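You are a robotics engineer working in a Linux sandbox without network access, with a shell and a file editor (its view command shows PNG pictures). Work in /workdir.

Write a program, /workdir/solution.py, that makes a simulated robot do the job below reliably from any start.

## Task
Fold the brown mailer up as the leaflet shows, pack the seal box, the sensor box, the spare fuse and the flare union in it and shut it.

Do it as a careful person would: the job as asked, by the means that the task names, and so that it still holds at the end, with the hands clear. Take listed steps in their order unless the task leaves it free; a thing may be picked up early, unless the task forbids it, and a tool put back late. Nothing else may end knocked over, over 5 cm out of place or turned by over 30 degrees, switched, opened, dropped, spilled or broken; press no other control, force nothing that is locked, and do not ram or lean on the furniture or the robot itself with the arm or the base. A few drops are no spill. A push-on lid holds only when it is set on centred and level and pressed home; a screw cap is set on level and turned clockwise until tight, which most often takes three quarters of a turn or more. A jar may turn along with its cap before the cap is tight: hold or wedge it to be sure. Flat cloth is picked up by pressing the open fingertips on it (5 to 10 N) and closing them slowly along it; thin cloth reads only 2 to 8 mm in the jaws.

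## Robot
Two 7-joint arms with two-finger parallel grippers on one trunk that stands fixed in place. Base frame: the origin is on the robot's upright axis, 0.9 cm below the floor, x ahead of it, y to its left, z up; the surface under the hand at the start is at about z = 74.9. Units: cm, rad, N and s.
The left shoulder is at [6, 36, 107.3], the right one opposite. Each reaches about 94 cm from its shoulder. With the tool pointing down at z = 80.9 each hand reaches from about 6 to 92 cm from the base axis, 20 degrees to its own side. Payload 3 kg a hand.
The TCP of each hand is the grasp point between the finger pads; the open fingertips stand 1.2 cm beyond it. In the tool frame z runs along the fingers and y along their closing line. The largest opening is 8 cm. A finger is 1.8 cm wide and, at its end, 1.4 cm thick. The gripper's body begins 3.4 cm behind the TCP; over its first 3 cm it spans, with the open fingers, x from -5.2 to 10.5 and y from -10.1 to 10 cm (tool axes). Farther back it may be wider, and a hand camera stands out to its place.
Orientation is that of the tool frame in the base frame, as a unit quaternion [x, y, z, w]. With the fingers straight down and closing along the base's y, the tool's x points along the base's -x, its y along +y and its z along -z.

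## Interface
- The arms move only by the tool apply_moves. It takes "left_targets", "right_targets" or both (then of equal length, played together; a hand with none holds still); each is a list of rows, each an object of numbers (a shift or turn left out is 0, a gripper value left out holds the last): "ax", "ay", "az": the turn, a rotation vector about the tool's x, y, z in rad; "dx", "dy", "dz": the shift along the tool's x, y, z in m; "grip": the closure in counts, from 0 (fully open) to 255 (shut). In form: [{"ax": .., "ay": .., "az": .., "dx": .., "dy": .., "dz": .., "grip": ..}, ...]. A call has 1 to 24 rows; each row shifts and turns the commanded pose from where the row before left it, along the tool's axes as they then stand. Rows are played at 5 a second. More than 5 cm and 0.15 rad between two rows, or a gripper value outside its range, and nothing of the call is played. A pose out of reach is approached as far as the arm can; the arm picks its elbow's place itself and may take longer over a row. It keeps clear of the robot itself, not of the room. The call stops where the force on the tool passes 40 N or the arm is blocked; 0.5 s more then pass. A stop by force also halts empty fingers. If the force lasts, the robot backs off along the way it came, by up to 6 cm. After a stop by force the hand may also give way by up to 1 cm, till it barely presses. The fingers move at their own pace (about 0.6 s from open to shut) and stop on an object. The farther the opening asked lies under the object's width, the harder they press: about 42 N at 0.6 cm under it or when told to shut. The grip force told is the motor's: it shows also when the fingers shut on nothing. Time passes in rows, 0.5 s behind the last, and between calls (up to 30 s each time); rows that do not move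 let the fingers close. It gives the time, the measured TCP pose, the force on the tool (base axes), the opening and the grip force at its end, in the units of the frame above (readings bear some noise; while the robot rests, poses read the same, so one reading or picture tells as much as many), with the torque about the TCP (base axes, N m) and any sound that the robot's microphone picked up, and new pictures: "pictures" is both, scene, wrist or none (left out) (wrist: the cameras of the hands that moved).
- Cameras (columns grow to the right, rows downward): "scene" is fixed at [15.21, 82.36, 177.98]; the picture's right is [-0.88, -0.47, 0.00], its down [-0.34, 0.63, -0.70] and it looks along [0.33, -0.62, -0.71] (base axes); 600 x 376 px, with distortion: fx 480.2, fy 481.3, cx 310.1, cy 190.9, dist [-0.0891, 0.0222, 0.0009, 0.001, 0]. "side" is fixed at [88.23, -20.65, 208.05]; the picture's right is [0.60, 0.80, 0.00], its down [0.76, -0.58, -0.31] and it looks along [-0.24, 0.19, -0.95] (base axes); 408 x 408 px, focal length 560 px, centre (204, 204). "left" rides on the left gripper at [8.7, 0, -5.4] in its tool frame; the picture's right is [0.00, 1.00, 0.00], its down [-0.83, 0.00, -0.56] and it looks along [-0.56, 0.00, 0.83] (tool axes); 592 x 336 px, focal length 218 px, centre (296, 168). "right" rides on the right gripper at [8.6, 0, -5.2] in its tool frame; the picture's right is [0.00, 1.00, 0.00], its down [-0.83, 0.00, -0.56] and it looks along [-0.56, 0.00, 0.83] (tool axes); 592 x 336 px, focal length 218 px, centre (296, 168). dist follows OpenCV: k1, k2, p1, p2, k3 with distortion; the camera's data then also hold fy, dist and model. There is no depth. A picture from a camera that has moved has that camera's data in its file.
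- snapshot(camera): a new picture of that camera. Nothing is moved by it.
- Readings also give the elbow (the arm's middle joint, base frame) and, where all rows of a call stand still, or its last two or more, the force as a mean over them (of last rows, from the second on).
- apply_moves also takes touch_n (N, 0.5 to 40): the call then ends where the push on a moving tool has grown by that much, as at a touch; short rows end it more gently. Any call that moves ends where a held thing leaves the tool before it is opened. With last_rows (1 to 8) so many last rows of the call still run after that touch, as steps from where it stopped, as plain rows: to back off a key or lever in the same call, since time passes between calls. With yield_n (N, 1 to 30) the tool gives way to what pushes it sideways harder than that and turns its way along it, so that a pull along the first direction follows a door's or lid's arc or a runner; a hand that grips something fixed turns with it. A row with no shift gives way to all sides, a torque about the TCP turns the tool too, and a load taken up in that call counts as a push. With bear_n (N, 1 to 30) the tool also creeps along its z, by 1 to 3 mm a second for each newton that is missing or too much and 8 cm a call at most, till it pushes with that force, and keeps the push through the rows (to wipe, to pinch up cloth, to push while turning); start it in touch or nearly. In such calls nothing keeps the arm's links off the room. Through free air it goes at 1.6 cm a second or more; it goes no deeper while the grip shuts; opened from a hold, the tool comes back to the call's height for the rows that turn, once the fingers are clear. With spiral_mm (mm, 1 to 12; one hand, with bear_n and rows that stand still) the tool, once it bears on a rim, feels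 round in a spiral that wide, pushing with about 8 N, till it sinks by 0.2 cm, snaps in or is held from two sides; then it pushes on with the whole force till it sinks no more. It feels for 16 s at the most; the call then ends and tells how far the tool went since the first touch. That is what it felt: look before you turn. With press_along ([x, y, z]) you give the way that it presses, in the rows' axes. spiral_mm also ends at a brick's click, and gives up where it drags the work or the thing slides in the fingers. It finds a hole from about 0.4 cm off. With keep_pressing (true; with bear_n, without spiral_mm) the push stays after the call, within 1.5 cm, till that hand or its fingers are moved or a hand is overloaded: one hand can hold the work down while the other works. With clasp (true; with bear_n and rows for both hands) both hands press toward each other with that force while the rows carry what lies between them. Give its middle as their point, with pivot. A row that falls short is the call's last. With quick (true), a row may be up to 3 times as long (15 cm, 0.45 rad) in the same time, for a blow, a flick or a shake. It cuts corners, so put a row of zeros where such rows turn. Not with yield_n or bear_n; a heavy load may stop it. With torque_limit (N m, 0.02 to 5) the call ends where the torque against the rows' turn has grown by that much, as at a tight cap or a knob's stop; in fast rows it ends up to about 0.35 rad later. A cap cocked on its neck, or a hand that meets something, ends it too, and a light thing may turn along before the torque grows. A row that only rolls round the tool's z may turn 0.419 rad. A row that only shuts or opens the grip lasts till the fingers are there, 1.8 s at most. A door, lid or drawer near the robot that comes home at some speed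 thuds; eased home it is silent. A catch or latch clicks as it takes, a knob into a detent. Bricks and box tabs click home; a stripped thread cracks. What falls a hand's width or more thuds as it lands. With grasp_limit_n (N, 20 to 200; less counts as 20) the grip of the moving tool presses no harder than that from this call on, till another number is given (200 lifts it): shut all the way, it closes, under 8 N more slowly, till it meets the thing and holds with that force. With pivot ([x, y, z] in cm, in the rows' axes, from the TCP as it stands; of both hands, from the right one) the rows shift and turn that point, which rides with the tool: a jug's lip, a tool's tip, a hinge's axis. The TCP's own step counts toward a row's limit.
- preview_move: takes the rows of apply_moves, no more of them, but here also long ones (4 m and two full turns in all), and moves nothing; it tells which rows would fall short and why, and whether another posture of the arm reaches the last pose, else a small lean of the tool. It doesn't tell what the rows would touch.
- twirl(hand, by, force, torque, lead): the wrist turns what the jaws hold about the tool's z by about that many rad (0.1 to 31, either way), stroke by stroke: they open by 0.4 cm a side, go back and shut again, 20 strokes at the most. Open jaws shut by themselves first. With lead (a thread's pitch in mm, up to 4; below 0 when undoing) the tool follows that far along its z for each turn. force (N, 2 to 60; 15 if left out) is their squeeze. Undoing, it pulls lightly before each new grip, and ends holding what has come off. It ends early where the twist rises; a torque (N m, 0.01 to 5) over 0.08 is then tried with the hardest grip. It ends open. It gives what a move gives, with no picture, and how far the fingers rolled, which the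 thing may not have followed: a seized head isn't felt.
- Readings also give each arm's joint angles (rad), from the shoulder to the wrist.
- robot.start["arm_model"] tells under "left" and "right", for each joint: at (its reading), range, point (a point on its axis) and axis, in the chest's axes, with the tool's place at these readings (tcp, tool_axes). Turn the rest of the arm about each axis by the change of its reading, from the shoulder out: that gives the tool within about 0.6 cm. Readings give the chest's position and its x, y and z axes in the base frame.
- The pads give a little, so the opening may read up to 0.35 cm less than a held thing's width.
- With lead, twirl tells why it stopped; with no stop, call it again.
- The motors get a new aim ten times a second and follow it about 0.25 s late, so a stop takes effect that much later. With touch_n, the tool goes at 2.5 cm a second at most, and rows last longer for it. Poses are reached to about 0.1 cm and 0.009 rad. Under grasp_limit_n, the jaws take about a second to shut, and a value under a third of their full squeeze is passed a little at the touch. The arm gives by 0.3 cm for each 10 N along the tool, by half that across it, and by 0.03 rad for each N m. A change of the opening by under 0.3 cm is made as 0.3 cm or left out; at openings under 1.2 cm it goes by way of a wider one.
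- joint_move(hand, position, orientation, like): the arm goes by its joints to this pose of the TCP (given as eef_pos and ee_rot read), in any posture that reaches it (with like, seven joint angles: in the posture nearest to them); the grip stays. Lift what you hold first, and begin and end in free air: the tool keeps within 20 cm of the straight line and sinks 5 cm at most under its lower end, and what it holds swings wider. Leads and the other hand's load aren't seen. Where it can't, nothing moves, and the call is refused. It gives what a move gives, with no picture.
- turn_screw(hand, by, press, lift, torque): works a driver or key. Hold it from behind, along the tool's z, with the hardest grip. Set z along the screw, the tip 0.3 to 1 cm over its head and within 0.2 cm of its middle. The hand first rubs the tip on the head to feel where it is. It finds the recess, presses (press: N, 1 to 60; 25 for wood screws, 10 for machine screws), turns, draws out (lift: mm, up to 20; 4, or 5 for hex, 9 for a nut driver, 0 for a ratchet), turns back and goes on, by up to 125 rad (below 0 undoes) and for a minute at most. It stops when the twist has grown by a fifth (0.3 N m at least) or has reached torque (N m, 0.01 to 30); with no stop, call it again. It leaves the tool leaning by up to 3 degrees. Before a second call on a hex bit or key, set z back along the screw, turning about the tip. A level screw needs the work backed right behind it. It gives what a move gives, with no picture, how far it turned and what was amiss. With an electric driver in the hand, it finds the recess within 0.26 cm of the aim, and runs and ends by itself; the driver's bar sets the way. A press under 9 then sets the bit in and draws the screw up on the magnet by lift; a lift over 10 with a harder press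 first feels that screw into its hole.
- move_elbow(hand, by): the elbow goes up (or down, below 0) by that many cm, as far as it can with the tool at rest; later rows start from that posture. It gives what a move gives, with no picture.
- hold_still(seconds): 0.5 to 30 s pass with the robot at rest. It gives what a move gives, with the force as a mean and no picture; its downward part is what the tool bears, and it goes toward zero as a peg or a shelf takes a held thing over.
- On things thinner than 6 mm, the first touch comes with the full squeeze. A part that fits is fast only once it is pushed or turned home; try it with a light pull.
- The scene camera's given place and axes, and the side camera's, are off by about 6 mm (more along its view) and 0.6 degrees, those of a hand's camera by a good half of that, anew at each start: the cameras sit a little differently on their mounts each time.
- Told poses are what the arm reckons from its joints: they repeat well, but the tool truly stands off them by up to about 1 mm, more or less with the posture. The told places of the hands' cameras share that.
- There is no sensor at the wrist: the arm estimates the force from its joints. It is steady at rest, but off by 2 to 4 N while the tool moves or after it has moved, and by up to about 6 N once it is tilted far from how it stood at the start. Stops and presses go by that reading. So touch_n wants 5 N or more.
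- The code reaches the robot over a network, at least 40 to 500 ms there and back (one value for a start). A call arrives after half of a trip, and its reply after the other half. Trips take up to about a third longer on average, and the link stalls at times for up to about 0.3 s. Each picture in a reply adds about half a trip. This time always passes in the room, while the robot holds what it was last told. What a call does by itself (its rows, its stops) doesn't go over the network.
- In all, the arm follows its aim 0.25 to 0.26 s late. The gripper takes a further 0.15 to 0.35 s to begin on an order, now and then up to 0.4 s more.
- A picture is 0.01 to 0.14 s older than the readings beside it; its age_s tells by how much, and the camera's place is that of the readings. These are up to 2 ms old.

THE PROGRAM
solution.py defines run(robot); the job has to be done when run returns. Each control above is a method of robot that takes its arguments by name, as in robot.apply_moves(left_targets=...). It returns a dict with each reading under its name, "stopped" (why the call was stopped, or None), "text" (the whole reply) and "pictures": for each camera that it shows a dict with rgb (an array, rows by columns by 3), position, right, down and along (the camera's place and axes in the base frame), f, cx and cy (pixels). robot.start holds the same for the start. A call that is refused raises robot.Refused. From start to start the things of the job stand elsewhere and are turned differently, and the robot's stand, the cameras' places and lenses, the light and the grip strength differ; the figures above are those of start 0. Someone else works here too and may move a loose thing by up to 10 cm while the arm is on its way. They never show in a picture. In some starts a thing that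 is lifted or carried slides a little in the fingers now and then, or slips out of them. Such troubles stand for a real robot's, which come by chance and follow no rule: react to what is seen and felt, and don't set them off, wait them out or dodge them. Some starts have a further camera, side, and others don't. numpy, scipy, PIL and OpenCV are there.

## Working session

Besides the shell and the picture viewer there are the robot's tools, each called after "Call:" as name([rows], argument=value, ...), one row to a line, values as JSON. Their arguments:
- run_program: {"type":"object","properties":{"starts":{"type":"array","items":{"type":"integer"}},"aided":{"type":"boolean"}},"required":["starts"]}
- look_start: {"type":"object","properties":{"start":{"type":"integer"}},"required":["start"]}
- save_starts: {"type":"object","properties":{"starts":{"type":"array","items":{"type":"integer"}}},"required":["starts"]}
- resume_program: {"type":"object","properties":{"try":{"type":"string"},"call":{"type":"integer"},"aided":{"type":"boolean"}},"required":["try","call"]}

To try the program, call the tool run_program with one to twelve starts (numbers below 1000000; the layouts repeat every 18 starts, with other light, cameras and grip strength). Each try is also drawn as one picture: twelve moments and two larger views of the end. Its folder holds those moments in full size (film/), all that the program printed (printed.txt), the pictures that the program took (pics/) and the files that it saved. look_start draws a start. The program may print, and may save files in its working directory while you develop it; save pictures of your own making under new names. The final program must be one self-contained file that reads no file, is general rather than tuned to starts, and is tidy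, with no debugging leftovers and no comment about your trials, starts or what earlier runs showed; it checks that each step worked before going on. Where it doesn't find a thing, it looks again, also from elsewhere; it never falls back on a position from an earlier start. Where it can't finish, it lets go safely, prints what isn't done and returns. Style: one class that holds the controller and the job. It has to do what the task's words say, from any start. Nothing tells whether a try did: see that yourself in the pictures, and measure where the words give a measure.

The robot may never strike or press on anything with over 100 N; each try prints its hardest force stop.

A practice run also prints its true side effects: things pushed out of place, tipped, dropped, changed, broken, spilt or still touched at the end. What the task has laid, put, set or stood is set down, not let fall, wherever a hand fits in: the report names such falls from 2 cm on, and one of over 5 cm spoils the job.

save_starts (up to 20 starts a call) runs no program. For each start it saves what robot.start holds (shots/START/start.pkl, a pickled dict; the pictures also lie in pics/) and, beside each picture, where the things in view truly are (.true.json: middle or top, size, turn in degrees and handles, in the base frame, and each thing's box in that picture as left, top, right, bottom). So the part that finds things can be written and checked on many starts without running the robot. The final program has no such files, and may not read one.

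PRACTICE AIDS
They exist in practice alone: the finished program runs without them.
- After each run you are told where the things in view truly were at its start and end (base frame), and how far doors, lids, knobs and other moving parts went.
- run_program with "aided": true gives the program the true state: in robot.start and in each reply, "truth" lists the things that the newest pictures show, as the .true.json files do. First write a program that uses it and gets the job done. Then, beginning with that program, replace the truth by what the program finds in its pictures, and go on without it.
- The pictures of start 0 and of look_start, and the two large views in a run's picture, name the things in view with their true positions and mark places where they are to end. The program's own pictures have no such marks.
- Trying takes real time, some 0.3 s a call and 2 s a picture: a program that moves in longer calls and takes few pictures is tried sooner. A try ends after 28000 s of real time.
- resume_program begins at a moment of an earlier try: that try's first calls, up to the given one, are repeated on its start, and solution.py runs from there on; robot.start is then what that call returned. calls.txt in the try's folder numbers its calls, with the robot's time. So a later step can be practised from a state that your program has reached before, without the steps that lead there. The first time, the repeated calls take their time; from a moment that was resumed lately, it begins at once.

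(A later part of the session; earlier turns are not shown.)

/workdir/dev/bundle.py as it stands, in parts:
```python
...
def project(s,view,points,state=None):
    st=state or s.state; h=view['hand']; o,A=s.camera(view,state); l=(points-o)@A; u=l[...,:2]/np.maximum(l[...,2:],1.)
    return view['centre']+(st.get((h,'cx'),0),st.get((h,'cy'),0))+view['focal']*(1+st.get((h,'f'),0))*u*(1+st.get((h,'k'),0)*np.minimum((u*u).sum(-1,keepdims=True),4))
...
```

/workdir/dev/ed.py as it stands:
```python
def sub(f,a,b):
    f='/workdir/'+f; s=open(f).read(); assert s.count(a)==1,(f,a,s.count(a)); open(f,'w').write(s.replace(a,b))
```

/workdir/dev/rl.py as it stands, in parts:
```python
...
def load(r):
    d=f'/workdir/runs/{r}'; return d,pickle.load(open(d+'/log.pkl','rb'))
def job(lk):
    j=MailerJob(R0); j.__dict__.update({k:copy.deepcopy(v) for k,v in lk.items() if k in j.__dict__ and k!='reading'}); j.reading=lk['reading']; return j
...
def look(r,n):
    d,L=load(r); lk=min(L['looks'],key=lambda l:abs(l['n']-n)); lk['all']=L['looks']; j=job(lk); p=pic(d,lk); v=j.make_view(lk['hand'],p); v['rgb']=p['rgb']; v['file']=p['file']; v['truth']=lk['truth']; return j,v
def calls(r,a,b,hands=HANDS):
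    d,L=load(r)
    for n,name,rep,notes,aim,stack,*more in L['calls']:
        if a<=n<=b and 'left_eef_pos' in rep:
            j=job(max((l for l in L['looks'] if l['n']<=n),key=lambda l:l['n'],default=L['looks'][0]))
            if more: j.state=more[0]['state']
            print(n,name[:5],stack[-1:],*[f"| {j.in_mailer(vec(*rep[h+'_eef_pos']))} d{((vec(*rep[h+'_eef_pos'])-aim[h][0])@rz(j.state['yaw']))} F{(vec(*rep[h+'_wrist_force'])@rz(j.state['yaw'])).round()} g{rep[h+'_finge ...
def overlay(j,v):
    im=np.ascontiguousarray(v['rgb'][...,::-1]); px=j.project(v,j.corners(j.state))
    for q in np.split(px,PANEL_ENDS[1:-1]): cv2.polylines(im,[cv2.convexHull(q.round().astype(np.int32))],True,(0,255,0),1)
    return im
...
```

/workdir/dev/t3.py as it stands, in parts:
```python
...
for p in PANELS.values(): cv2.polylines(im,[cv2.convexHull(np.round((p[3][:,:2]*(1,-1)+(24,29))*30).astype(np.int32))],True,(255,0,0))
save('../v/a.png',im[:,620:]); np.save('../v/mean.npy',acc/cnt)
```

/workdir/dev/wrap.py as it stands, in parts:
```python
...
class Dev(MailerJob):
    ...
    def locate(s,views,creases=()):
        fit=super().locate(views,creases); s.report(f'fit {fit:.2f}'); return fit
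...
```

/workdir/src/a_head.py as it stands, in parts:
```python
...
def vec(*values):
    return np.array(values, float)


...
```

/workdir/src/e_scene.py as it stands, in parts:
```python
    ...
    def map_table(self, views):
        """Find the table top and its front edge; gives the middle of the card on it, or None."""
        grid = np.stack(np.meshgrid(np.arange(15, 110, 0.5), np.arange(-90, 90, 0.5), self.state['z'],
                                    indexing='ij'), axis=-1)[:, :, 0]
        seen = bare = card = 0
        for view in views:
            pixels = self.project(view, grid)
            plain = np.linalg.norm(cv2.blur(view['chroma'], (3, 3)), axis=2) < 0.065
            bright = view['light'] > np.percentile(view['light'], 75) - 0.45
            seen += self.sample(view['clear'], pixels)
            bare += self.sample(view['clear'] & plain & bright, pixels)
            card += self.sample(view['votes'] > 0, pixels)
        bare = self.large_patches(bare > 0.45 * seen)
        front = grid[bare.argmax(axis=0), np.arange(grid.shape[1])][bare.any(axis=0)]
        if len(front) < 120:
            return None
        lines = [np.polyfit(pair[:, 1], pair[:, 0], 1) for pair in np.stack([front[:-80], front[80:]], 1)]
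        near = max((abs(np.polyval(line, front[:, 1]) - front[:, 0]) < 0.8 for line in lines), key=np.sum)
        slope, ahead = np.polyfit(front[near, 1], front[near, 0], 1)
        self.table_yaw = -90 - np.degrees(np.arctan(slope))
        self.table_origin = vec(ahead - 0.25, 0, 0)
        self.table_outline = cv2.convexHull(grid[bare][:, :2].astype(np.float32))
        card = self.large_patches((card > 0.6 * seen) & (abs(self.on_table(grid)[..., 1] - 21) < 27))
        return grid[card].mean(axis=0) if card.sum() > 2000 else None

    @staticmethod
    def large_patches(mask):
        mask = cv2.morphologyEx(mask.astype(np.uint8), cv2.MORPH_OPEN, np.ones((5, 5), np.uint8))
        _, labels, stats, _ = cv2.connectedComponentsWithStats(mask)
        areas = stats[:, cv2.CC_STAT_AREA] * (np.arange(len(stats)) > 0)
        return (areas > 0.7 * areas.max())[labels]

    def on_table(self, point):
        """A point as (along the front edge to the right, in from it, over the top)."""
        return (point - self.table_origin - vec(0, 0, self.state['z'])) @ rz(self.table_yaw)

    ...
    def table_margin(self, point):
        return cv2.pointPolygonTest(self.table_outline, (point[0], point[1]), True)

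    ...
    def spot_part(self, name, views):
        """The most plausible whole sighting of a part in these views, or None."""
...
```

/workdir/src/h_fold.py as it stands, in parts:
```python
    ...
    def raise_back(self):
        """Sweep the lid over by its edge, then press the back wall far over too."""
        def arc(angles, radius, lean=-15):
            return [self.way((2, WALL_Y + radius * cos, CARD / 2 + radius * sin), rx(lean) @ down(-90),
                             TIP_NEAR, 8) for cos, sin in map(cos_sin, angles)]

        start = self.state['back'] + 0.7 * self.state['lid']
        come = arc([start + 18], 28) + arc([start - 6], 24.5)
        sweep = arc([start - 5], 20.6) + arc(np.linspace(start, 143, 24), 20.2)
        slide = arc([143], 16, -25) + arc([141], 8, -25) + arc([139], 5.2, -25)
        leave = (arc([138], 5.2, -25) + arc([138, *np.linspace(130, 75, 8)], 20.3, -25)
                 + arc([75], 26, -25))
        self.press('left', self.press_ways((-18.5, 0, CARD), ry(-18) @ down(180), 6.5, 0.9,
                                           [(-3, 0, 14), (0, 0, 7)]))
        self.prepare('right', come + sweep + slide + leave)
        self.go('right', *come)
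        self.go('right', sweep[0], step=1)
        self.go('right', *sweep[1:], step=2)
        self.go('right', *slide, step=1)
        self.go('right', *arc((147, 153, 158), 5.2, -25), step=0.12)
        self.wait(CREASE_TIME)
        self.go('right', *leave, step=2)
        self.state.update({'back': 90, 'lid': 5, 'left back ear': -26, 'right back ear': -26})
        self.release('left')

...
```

View /workdir/v/a.png

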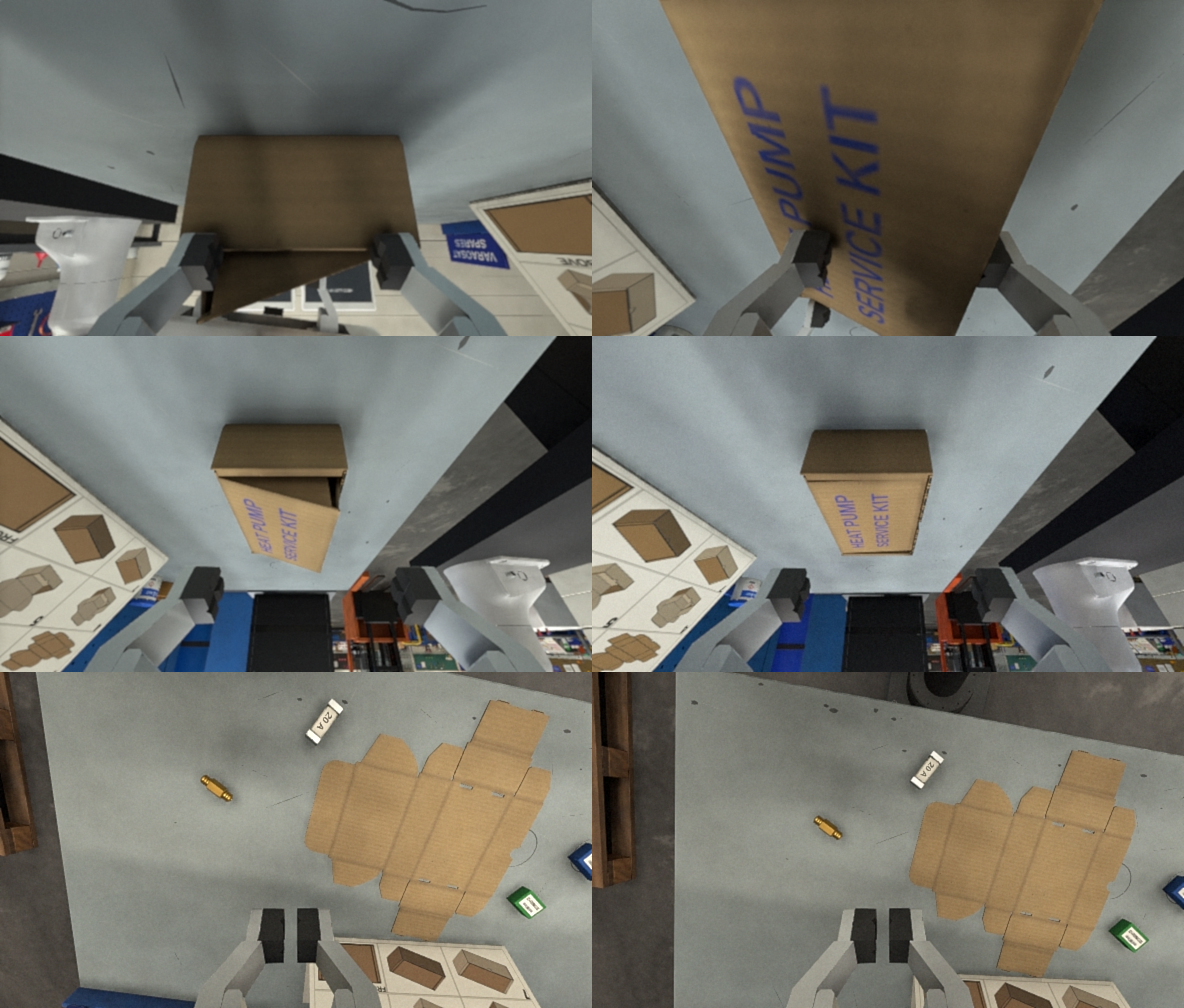

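```bash
cd /workdir/dev && python - <<'E'
from rl import *
calls('038_start13',225,237,('left',))
calls('038_start16',235,246,('right',))
for n in (1,2,4,5,19,20,22,23):
    j,v=look('039_start118',n); j2,_=look('039_start118',20); j.state=j2.state; j.table_origin=j2.table_origin; j.table_yaw=j2.table_yaw; j.table_outline=j2.table_outline
    p=j.project(v,vec(78.6,24.4,74.5)).round().astype(int); 
    if not(10<p[0]<580 and 10<p[1]<325): continue
    c=v['chroma'][p[1]-14:p[1]+14,p[0]-14:p[0]+14].reshape(-1,2); g=c[c[:,1]>.3]
    print(n,v['hand'],p,len(g),np.percentile(g,(10,50,90),axis=0).T if len(g) else '',j.table_margin(vec(78.6,24.4)),j.spot_part('seal box',[v]))
print(j.table_outline[:,0])
E
```

```text
225 apply ['roll_side'] | [-6.69 -5.45  4.87] d[-0.1   0.07  0.27] F[-4.  1.  8.] g0.29
226 apply ['lock_side'] | [-6.56 -5.46  4.89] d[0.03 0.06 0.29] F[-1. -1.  8.] g0.29
227 apply ['lock_side'] | [-6.54 -5.48  4.89] d[0.05 0.04 0.29] F[-1.  0.  1.] g0.29 stopped in row 3 (right hand): the force on the tool passed 
230 apply [] | [-6.52 -5.46  4.88] d[0.05 0.07 0.28] F[1. 0. 1.] g0.29
231 apply [] | [-6.58 -5.44  4.89] d[-0.01  0.09  0.29] F[-1. -0.  1.] g0.29
232 apply [] | [-6.56 -5.45  4.89] d[0.01 0.08 0.29] F[-2.  0.  1.] g0.29
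233 apply [] | [-6.54 -5.45  4.9 ] d[0.03 0.08 0.3 ] F[-2. -0.  0.] g3.49
234 apply [] | [-6.5  -5.58  9.2 ] d[0.07 0.08 0.2 ] F[-1.  1.  0.] g3.49
235 apply [] | [-6.65 -8.73 11.25] d[-0.07  0.13  0.25] F[0. 1. 1.] g3.49
236 apply [] | [-19.92  -8.76  14.29] d[0.06 0.05 0.29] F[-0.  1.  0.] g3.49
237 apply [] | [-24.25  -0.91  31.16] d[ 0.02 -0.01  0.23] F[-2. -2.  0.] g3.49
235 apply ['lock_side'] | [ 6.65 -5.44  4.88] d[-0.03  0.03  0.28] F[ 1. -0.  5.] g0.3
236 apply ['lock_side'] | [ 6.66 -5.45  4.88] d[-0.02  0.02  0.28] F[ 3. -1. -1.] g0.3 stopped in row 2 (left hand): the force on the tool passed i
239 apply [] | [ 6.67 -5.44  4.88] d[-0.01  0.03  0.28] F[ 3. -1. -0.] g0.3
240 apply [] | [ 6.66 -5.43  4.88] d[-0.02  0.04  0.28] F[ 3. -1.  0.] g0.3
241 apply [] | [ 6.66 -5.44  4.88] d[-0.02  0.03  0.28] F[ 3. -2.  0.] g0.3
242 apply [] | [ 6.67 -5.44  4.88] d[-0.01  0.03  0.28] F[ 3. -1. -0.] g3.5
243 apply [] | [ 6.69 -5.63  9.34] d[ 0.   -0.03  0.34] F[ 2. -0. -1.] g3.5
244 apply [] | [ 6.69 -8.77 11.27] d[-0.    0.03  0.27] F[ 1.  1. -2.] g3.5
245 apply [] | [20.1  -8.72 14.29] d[0.   0.01 0.29] F[1. 2. 0.] g3.5
246 apply [] | [26.59 -0.84 31.3 ] d[-0.02 -0.09  0.33] F[ 1. -0. -2.] g3.5
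1 left [308 286] 97 [[-0.1  -0.04 -0.01]
 [ 0.35  0.51  0.76]] -23.200143035199503 None
2 left [308 286] 97 [[-0.1  -0.04 -0.01]
 [ 0.35  0.51  0.76]] -23.200143035199503 None
4 right [492 287] 156 [[-0.08 -0.03  0.01]
 [ 0.32  0.52  0.68]] -23.200143035199503 None
5 left [271 219] 182 [[-0.09 -0.02  0.04]
 [ 0.34  0.52  0.73]] -23.200143035199503 None
19 left [275 230] 170 [[-0.13 -0.06  0.  ]
 [ 0.42  0.61  0.84]] -23.200143035199503 None
20 right [526 231] 274 [[-0.09 -0.05  0.01]
 [ 0.37  0.54  0.67]] -23.200143035199503 None
22 left [299 264] 99 [[-0.1  -0.04  0.03]
 [ 0.34  0.54  0.77]] -23.200143035199503 None
23 right [536 264] 268 [[-0.1  -0.05  0.02]
 [ 0.37  0.56  0.68]] -23.200143035199503 None
[[105.  -37. ]
 [ 87.5  -1.5]
 [ 42.5   9. ]
 [ 40.5   9. ]
 [ 34.  -28. ]
 [ 29.5 -55. ]
 [ 29.5 -58.5]
 [ 30.5 -59. ]
 [ 44.5 -61.5]
 [ 82.  -68. ]
 [ 97.  -70.5]
 [101.  -70.5]
 [101.5 -69.5]
 [102.  -66.5]
 [105.  -39. ]]
```

```bash
cd /workdir/dev && python - <<'E'
from ed import sub
sub('src/e_scene.py',"bare = self.large_patches(bare > 0.45 * seen)","bare = self.large_patches(bare > 0.45 * seen, 0.2)")
sub('src/e_scene.py',"(abs(self.on_table(grid)[..., 1] - 21) < 27))","(abs(self.on_table(grid)[..., 1] - 21) < 27), 0.7)")
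sub('src/e_scene.py',"def large_patches(mask):","def large_patches(mask, share):")
sub('src/e_scene.py',"areas > 0.7 * areas.max()","areas > share * areas.max()")
from rl import *
for d in sorted(glob.glob('../runs/03[6-9]*')):
    r=d[8:]; _,L=load(r); V=[look(r,l['n'])[1] for l in L['looks'][:4]]; j=job(L['looks'][9]); j.map_table(V); o=j.on_table(np.c_[j.table_outline[:,0],np.zeros(len(j.table_outline))])
    print(r[9:],o.min(0)[:2].round(),o.max(0)[:2].round(),round(cv2.contourArea(j.table_outline)),end='; ')
j,v=look('039_start109',206); print({k:round(float(j.state[k])) for k in ('back','lid','tuck')}); a=overlay(j,v); j.locate([v],['back','right back ear']); print({k:round(float(j.state[k])) for k in ('back','lid','tuck')})
cv2.imwrite('../v/a.png',np.hstack([a,overlay(j,v)]))
E
grep "^20[0-9]\|^21[0-9]\|^23[0-9]\|^36[0-9]" ../runs/039_start109/log.txt | cut -c1-200
```

```text
0 [-64.  -0.] [66. 73.] 8380; 3 [-69.  -0.] [60. 73.] 7952; 0 [-64.  -0.] [66. 73.] 8378; 16 [-84.  -0.] [44. 73.] 8720; 2 [-71.  -0.] [58. 69.] 8648; 5 [-61.  -0.] [69. 69.] 7542; 13 [-72.  -0.] [57. 71.] 8868; 16 [-84.  -0.] [44. 72.] 8708; 2 [-71.  -0.] [58. 69.] 8680; 8 [-56.  -0.] [74. 72.] 8455; 109 [-66.  -0.] [63. 68.] 8686; 112 [-62.  -0.] [68. 73.] 8371; 114 [-79.  -0.] [50. 66.] 8363; 115 [-67.  -0.] [62. 73.] 8494; 117 [-74.  -0.] [55. 69.] 8343; 118 [-70.  -0.] [60. 73.] 8286; 119 [-72.  -0.] [57. 67.] 8364; 120 [-68.  -0.] [61. 74.] 9004; 122 [-69.  -0.] [60. 71.] 8317; 123 [-66.  -0.] [63. 72.] 8302; 125 [-82.  -0.] [48. 73.] 8521; 16 [-84.  -0.] [44. 73.] 8737; {'back': 82, 'lid': 0, 'tuck': 1}
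{'back': 91, 'lid': 0, 'tuck': 0}
204 t456   lock_side right Fmax 8 26
206 t458 fit 0.77 (54.9,0.3,-90.0) err -0.11 0.05 0.02 -0.0 tilt 0 fw=89/90 bw=81/91 lfe=-35/-35 lbe=-25/-28 rfe=91/90 rbe=90 rlw=-4 row=88 rwt=50 riw=70
206 t458   hold_front left 7 -90 Fmax 0 0
210 t473   gather_side right Fmax 8 3
231 t521   lock_side right Fmax 9 25 stopped in row 1 (right hand): the held thing left the tool; the commanded pose is now the measured one
233 t523 fit 0.96 (54.9,0.4,-90.0) err -0.14 0.41 -0.08 0.0 tilt 0 fw=89/90 bw=87/90 l=3/1 lfe=-35/-35 lbe=-25/-28 rfe=91/89 rbe=90 row=48 rwt=49 riw=69
233 t523   hold_front left 7 -90 Fmax 0 0
237 t541   gather_side right Fmax 3 4
360 t794   look_into_box left Fmax 3 2 ('seal', [-7.3, -3.1], [-5.0, 0.4, 1.2], 0.0, 0) ('sens', [0.7, 4.7], [2.7, 0.5, 1.1], 179.0, 0) ('flar', [5.0, 7.4], [6.2, 0.3, 1.1], 0.0, 0)
360 t794   pack sensor box Fmax 3 2
363 t797 fit 0.97 (54.8,0.3,-90.5) err -0.09 0.03 0.02 -0.5 tilt 0 l=-22 tf=-7/-2 rwt=90/86
363 t797 == step 17 pack the spare fuse
365 t797 fit 0.97 (54.8,0.3,-90.5) err -0.09 0.02 0.02 -0.5 tilt 0 l=-22 tf=-7/-2 rwt=90/86
365 t797   make_room spare fuse Fmax 0 0
369 t808   pick spare fuse right 92 8 Fmax 2 1 7.94 7.98
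369 t808   pack spare fuse Fmax 2 1
369 t808 !! RuntimeError: the spare fuse is not where it was ['<lambda>:1430', 'pack:915', 'pick:820']
```

View /workdir/v/a.png

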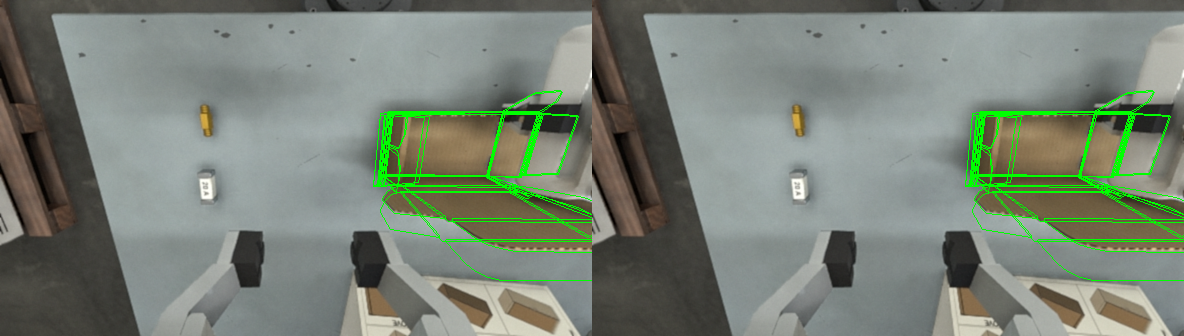

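```bash
cd /workdir && wc -l src/*.py && cat src/a_head.py src/b_motion.py
```

```text
  157 src/a_head.py
  166 src/b_motion.py
  164 src/d_vision.py
  100 src/e_scene.py
  127 src/f_survey.py
  226 src/g_parts.py
  437 src/h_fold.py
   76 src/j_job.py
 1453 total
"""Fold a roll-end mailer, pack four spare parts in it and shut it.

Lengths are in cm and angles in degrees.  The mailer frame has its origin on the table under the
middle of the base panel, x to the right, y toward the lid and z up.  A waypoint is a tuple
(TCP position, tool axes, finger gap) in the base frame, in which None means "as before".
"""
import itertools
import re

import cv2
import numpy as np
from scipy.optimize import least_squares
from scipy.spatial.transform import Rotation

HANDS = ('left', 'right')
SIDE = {'left': -1, 'right': 1}
OTHER = {'left': 'right', 'right': 'left'}


def vec(*values):
    return np.array(values, float)


def rot(rotvec):
    return cv2.Rodrigues(np.asarray(rotvec, float))[0]


def rx(angle):
    return rot([np.radians(angle), 0, 0])


def ry(angle):
    return rot([0, np.radians(angle), 0])


def rz(angle):
    return rot([0, 0, np.radians(angle)])


def down(heading):
    """Tool axes with the fingers straight down and the camera's side toward the heading."""
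    return rz(heading) @ np.diag([1.0, -1.0, -1.0])


def cos_sin(angle):
    return np.cos(np.radians(angle)), np.sin(np.radians(angle))


def wrap(angle, period=360):
    return (angle + period / 2) % period - period / 2


def turn_between(axes, goal):
    return Rotation.from_matrix(axes.T @ goal).as_rotvec()


def cuboid(xs, ys, zs):
    return np.array(list(itertools.product(xs, ys, zs)), float)


def mailer_panels():
    """Each panel's parent, a point and the axis of its crease, and its corners in the flat."""
    def slab(outline):
        return np.array([(x, y, z) for x, y in outline for z in (-CARD / 2, CARD / 2)])

    def both_sides(half):
        return slab(half + [(-x, y) for x, y in half])

    panels = {
        'base': (None, None, None, both_sides([(9.85, -5.67), (9.85, 5.67)])),
        'front': ('base', vec(0, -WALL_Y, 0), vec(-1, 0, 0),
                  both_sides([(9.48, -5.67), (9.48, -11.55)])),
        'back': ('base', vec(0, WALL_Y, 0), vec(1, 0, 0), both_sides([(9.48, 5.67), (9.48, 11.57)])),
        'lid': ('back', vec(0, 11.57, 0), vec(1, 0, 0), both_sides([(8.7, 11.57), (8.7, 22.52)])),
        'tuck': ('lid', vec(0, 22.52, 0), vec(1, 0, 0),
                 both_sides([(8.3, 22.52), (8.3, 25.7), (8.0, 26.7), (7.3, 27.4), (6.3, 27.7)]))}
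    ear = [(9.48, 11.4), (12.5, 11.2), (14.88, 9.8), (14.88, 6.35), (14.5, 6.0), (9.48, 6.0)]
    wing = [(8.7, 11.6), (10.6, 12.45), (12.1, 14.0), (13.7, 16.45), (13.7, 20.1), (8.7, 21.9)]
    for side, sign in SIDE.items():
        for name, parent, outline in (
                ('front ear', 'front', [(x, -y) for x, y in ear]),
                ('back ear', 'back', ear),
                ('wing', 'lid', wing),
                ('wall', 'base', [(9.85, -5.8), (9.85, 5.8), (15.74, -5.8), (15.74, 5.8)]),
                ('top', f'{side} wall', [(15.74, -5.5), (15.74, 5.5), (16.41, -5.5), (16.41, 5.5)]),
                ('liner', f'{side} top', [(16.41, -5.45), (16.41, 5.45), (22.2, -5.13), (22.2, 5.13)])):
            panels[f'{side} {name}'] = (parent, vec(sign * outline[0][0], 0, 0), vec(0, -sign, 0),
                                        slab(outline) * (sign, 1, 1))
    return panels


CARD = 0.3
WALL_Y = 5.67
PANELS = mailer_panels()
PANEL_ENDS = np.cumsum([0] + [len(panel[3]) for panel in PANELS.values()])
BLANK_MIDDLE = vec(0, 5, 0)
LID_HINGE = vec(0, WALL_Y, 6.05)
LID_LENGTH = 10.95
DRAG_SPOTS = [vec(x * sign, y, 0) for sign in (-1, 1) for x, y in
              ((19, 0), (11.3, -8.3), (11.8, 8.3), (10.3, 17.5), (4.5, 24), (4, -8))]
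CARD_CHROMA = 0.27
NOMINAL_TABLE_Z = 74.5
TURNING_PLACE = 20  # in from the table's edge: the blank turns there without tipping or touching
EDGE_SKEW = -30  # the blank's turn against the table's edge, which suits the left wrist
DRAG_DEPTH = 0.33  # how far the fingertips aim into the card, for a light press
DRAG_GAIN = 1.08  # the blank lags a little behind the fingertips
CREASE_TIME = 13  # seconds that an overbent crease is held, to take its set
GRASP_PITCH = 8

# How far a hand camera may be off: shift, turn and the blur of an edge in pixels.
MOUNT_SPREAD = {(hand, key): spread for hand in HANDS for key, spread in
                zip((0, 1, 2, 3, 4, 5, 'blur'), (0.35, 0.35, 0.6, 0.4, 0.4, 0.4, 0.4))}

# Typical length, width and height of what shows of each part, the share of that length that
# shows at its foot, and its range of (warm, green) log chroma against the table.
PARTS = {
    'seal box': dict(size=(6.0, 4.0, 1.8), foot=1.0, tint=((-0.5, 0.25), (0.45, 3))),
    'sensor box': dict(size=(7.1, 3.6, 1.8), foot=1.0, tint=((-4, -0.5), (-0.35, 0.25))),
    'flare union': dict(size=(5.0, 1.6, 1.8), foot=1.0, tint=((0.45, 0.075), (4, 1))),
    'spare fuse': dict(size=(4.8, 2.2, 2.4), foot=0.55, tint=((0.07, -0.08), (0.27, 0.08)))}

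# The order of packing, each part with the end of the free room that it goes to (0: the middle)
# and the height of the fingertips over its foot.
PACKING = {'flare union': (1, 0.45), 'seal box': (-1, 0.6), 'sensor box': (1, 0.8), 'spare fuse': (0, 1.2)}

# Points of the tool: the TCP, the fingertips, and their edges toward and away from the camera.
TCP, TIP, TIP_NEAR, TIP_FAR = (0, 0, 0), (0, 0, 1.2), (0.9, 0, 1.2), (-0.9, 0, 1.2)
STAY = (None, None, None)

# Joint angles with the hand over the table, from elbow in to elbow far out.
POSTURES = np.array([
    [0.9, 0.3, -0.6, 2.15, 0.2, 0.9, 0.3], [0.2, 0.1, 0.1, 2.15, 0.0, 0.85, 0.3],
    [-0.7, 0.3, 0.95, 2.15, -0.3, 0.85, 0.45], [-1.05, 0.5, 1.3, 2.15, -0.55, 0.95, 0.6],
    [-1.2, 0.7, 1.45, 2.15, -0.8, 1.1, 0.7], [-1.2, 0.95, 1.55, 2.1, -1.0, 1.25, 0.8],
    [-1.2, 1.2, 1.6, 2.1, -1.2, 1.4, 0.85], [-1.15, 1.45, 1.65, 2.1, -1.4, 1.55, 0.85]])


class MailerJob:
    """Arm control, perception and the steps of the job.  A step that fails raises RuntimeError."""

    def __init__(self, robot):
        self.robot = robot
        self.reading = robot.start
        self.aim = {hand: self.pose(hand) for hand in HANDS}
        self.arms = {hand: self.read_arm(hand) for hand in HANDS}
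        # The mailer's crease angles and pose, and the errors of the hand cameras' mounts.
        self.state = dict.fromkeys([*PANELS, *MOUNT_SPREAD], 0.0)
        self.state.update(x=0.0, y=0.0, z=NOMINAL_TABLE_Z, yaw=0.0, scale=1.0)
        self.tints = {}
        self.calibrated = False
        self.table_origin = self.table_yaw = self.table_outline = None
        self.parts = {}
        self.packed = {}
        self.locked = set()
        self.exits = {}  # for a hand that holds the mailer, its way out
        self.clicks = 0

    # ---------------------------------------------------------------- moving

    def pose(self, hand):
        return (vec(*self.reading[f'{hand}_eef_pos']),
                Rotation.from_quat(self.reading[f'{hand}_ee_rot']).as_matrix())

    def gap(self, hand):
        return self.reading[f'{hand}_finger_gap']

    def interpolate(self, plans, step, turn):
        """Cut the hands' waypoints into equally many steps of at most step cm and turn rad."""
        now, steps = dict(self.aim), {hand: [] for hand in plans}
        for ways in zip(*plans.values()):
            legs = {hand: (np.zeros(3) if position is None else position - now[hand][0],
                           np.zeros(3) if axes is None else turn_between(now[hand][1], axes), gap)
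                    for hand, (position, axes, gap) in zip(plans, ways)}
            count = 1 + int(0.999 * max(max(np.linalg.norm(shift) / step, np.linalg.norm(twist) / turn)
                                        for shift, twist, _ in legs.values()))
            for hand, (shift, twist, gap) in legs.items():
                position, axes = now[hand]
                steps[hand] += [(position + shift * share, axes @ rot(twist * share), gap)
                                for share in np.arange(1, count + 1) / count]
                now[hand] = steps[hand][-1][:2]
        return steps

    def row(self, hand, way):
        """The controller's row that takes the hand's aim to this waypoint."""
        (position, axes), self.aim[hand] = self.aim[hand], way[:2]
        change = np.r_[(way[0] - position) @ axes / 100, turn_between(axes, way[1])].round(8)
        row = dict(zip(('dx', 'dy', 'dz', 'ax', 'ay', 'az'), change.tolist()))
        if way[2] is not None:
            row['grip'] = float(np.clip(255 * (1 - way[2] / 8), 0, 255))
        return row

    def move(self, plans, step=4.0, turn=0.14, loaded=False, **options):
        """Take the hands through their waypoints together; False if a touch ended that early.

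        A flap that springs out of the jaws stops a call too, which matters only when loaded.
        """
        while any(plans.values()):
            steps = self.interpolate(plans, step, turn)
            self.reading = self.robot.apply_moves(**options, **{
                f'{hand}_targets': [self.row(hand, way) for way in ways[:24]]
                for hand, ways in steps.items()})
            text, stopped, played = self.reading['text'], self.reading['stopped'], 24
            self.clicks += text.count('click')
            if stopped or 'out of reach' in text:
                self.aim.update({hand: self.pose(hand) for hand in plans})
                if stopped and 'touch_n' in options:
                    return False
                if loaded or 'left the tool' not in (stopped or ''):
                    raise RuntimeError(stopped or re.search('.*out of reach.*', text).group())
                played = int(re.search(r'stopped in row (\d+)|$', text).group(1) or 24)
            plans = {hand: ways[played:] for hand, ways in steps.items()}
        return True

    def go(self, hand, *ways, **options):
        return self.move({hand: list(ways)}, **options)

    def grip(self, hand, gap, rows=1, **options):
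        self.go(hand, *[(None, None, gap)] * rows, **options)

    def wait(self, seconds):
        self.reading = self.robot.hold_still(seconds=seconds)

    def lifted(self, hand, height):
        return self.aim[hand][0] + vec(0, 0, height), None, None

    def from_mailer(self, point):
        state = self.state
        return state['scale'] * vec(*point) @ rz(state['yaw']).T + (state['x'], state['y'], state['z'])

    def in_mailer(self, point):
        return (point - self.from_mailer(TCP)) @ rz(self.state['yaw']) / self.state['scale']

    def way(self, point, axes, contact=TIP, gap=None, side=1):
        """The waypoint that puts a point of the tool at a point of the mailer.

        With side -1 all is mirrored from the mailer's right to its left.
        """
        mirror, flip = np.diag([side, 1, 1]), np.diag([1, side, 1])
        axes = rz(self.state['yaw']) @ mirror @ axes @ flip
        return self.from_mailer(mirror @ point) - axes @ flip @ contact, axes, gap

    # ---------------------------------------------------------------- arm postures

    def read_arm(self, hand):
        start = self.robot.start
        model, chest = start['arm_model'][hand], np.array(start['chest axes'])
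        axes = np.array(model['axis']) @ chest
        axes /= np.linalg.norm(axes, axis=1, keepdims=True)
        return dict(at=vec(*model['at']), limits=np.array(model['range']).T, axes=axes,
                    cross=np.cross(np.eye(3), axes[:, None]),
                    points=np.array(model['point']) @ chest + start['chest position'],
                    tcp=vec(*model['tcp']) @ chest + start['chest position'],
                    tool=(np.array(model['tool_axes']) @ chest).T)

    def forward(self, hand, joints):
        """The tool's position and axes, a point on each joint, and the Jacobian."""
        arm = self.arms[hand]
        angles = (joints - arm['at'])[:, None, None]
        turns = np.eye(3) + np.sin(angles) * arm['cross'] + (1 - np.cos(angles)) * arm['cross'] @ arm['cross']
        frame, origin, points, axes = np.eye(3), np.zeros(3), np.empty((7, 3)), np.empty((7, 3))
        for i in range(7):
            points[i], axes[i] = frame @ arm['points'][i] + origin, frame @ arm['axes'][i]
            frame = frame @ turns[i]
            origin = points[i] - frame @ arm['points'][i]
        tcp = frame @ arm['tcp'] + origin
        return tcp, frame @ arm['tool'], points, np.c_[np.cross(axes, tcp - points) / 30, axes].T

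    def inverse(self, hand, joints, position, axes, rounds):
        """Damped least-squares steps toward a pose, much as the robot's own controller takes them."""
        for _ in range(rounds):
            tcp, tool, points, jacobian = self.forward(hand, joints)
            error = np.r_[(position - tcp) / 30, tool @ turn_between(tool, axes)]
            miss = np.linalg.norm(error)
            if miss < 0.004:
                break
            change = jacobian.T @ np.linalg.solve(jacobian @ jacobian.T + 0.001 * np.eye(6), error)
            joints = np.clip(joints + change * min(1, 0.12 / miss), *self.arms[hand]['limits'])
        return joints, miss, points, jacobian

    def ease(self, hand, joints, ways):
        """The least margin from joint ends, singular poses, the table and the other arm's side
        along these waypoints; below 0 where the arm can't follow them."""
        low, high = self.arms[hand]['limits']
        least = 1.5
        for position, axes, _ in ways:
            joints, miss, points, jacobian = self.inverse(hand, joints, position, axes, 8)
            margin = min(np.minimum(joints - low, high - joints).min() / 0.3,
                         np.linalg.svd(jacobian, compute_uv=False)[-1] / 0.25,
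                         (points[3, 2] - self.state['z'] - 12) / 10,
                         (-SIDE[hand] * points[3, 1] - 8) / 16)
            least = min(least, margin - 60 * max(miss - 0.004, 0))
            if least < -1:
                break
        return least

    def best_posture(self, hand, ways):
        """The ease of these waypoints and the joint angles at the present pose that give it."""
        ways = self.interpolate({hand: ways}, 5, 0.2)[hand]
        options = [vec(*self.reading[f'{hand}_joint angles'])]
        options += [self.inverse(hand, seed, *self.aim[hand], 40)[0] for seed in POSTURES]
        eases = [self.ease(hand, joints, ways) for joints in options]
        best = 0 if eases[0] > 0.9 * abs(max(eases)) else np.argmax(eases)
        return eases[best], options[best]

    def lookout(self, hand):
        """The free pose from which a hand sees the mailer and sets out on its tasks."""
        middle = self.from_mailer((0, 3, 0))
        return (vec(np.clip(middle[0] - 4, 42, 62), 0.6 * middle[1] - 25 * SIDE[hand], middle[2] + 31),
                ry(18) @ down(180), None)

    def withdraw(self, *hands):
        """Bring the hands to their lookouts."""
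        away = [hand for hand in hands if np.linalg.norm(self.aim[hand][0] - self.lookout(hand)[0]) > 3]
        self.move({hand: [self.lookout(hand)] for hand in away})

    def prepare(self, hand, ways):
        """At the lookout, take the posture from which the arm follows these waypoints best."""
        self.withdraw(hand)
        position, axes = self.aim[hand]
        self.reading = self.robot.joint_move(
            hand=hand, position=position.tolist(), like=self.best_posture(hand, ways)[1].tolist(),
            orientation=Rotation.from_matrix(axes).as_quat().tolist())
```

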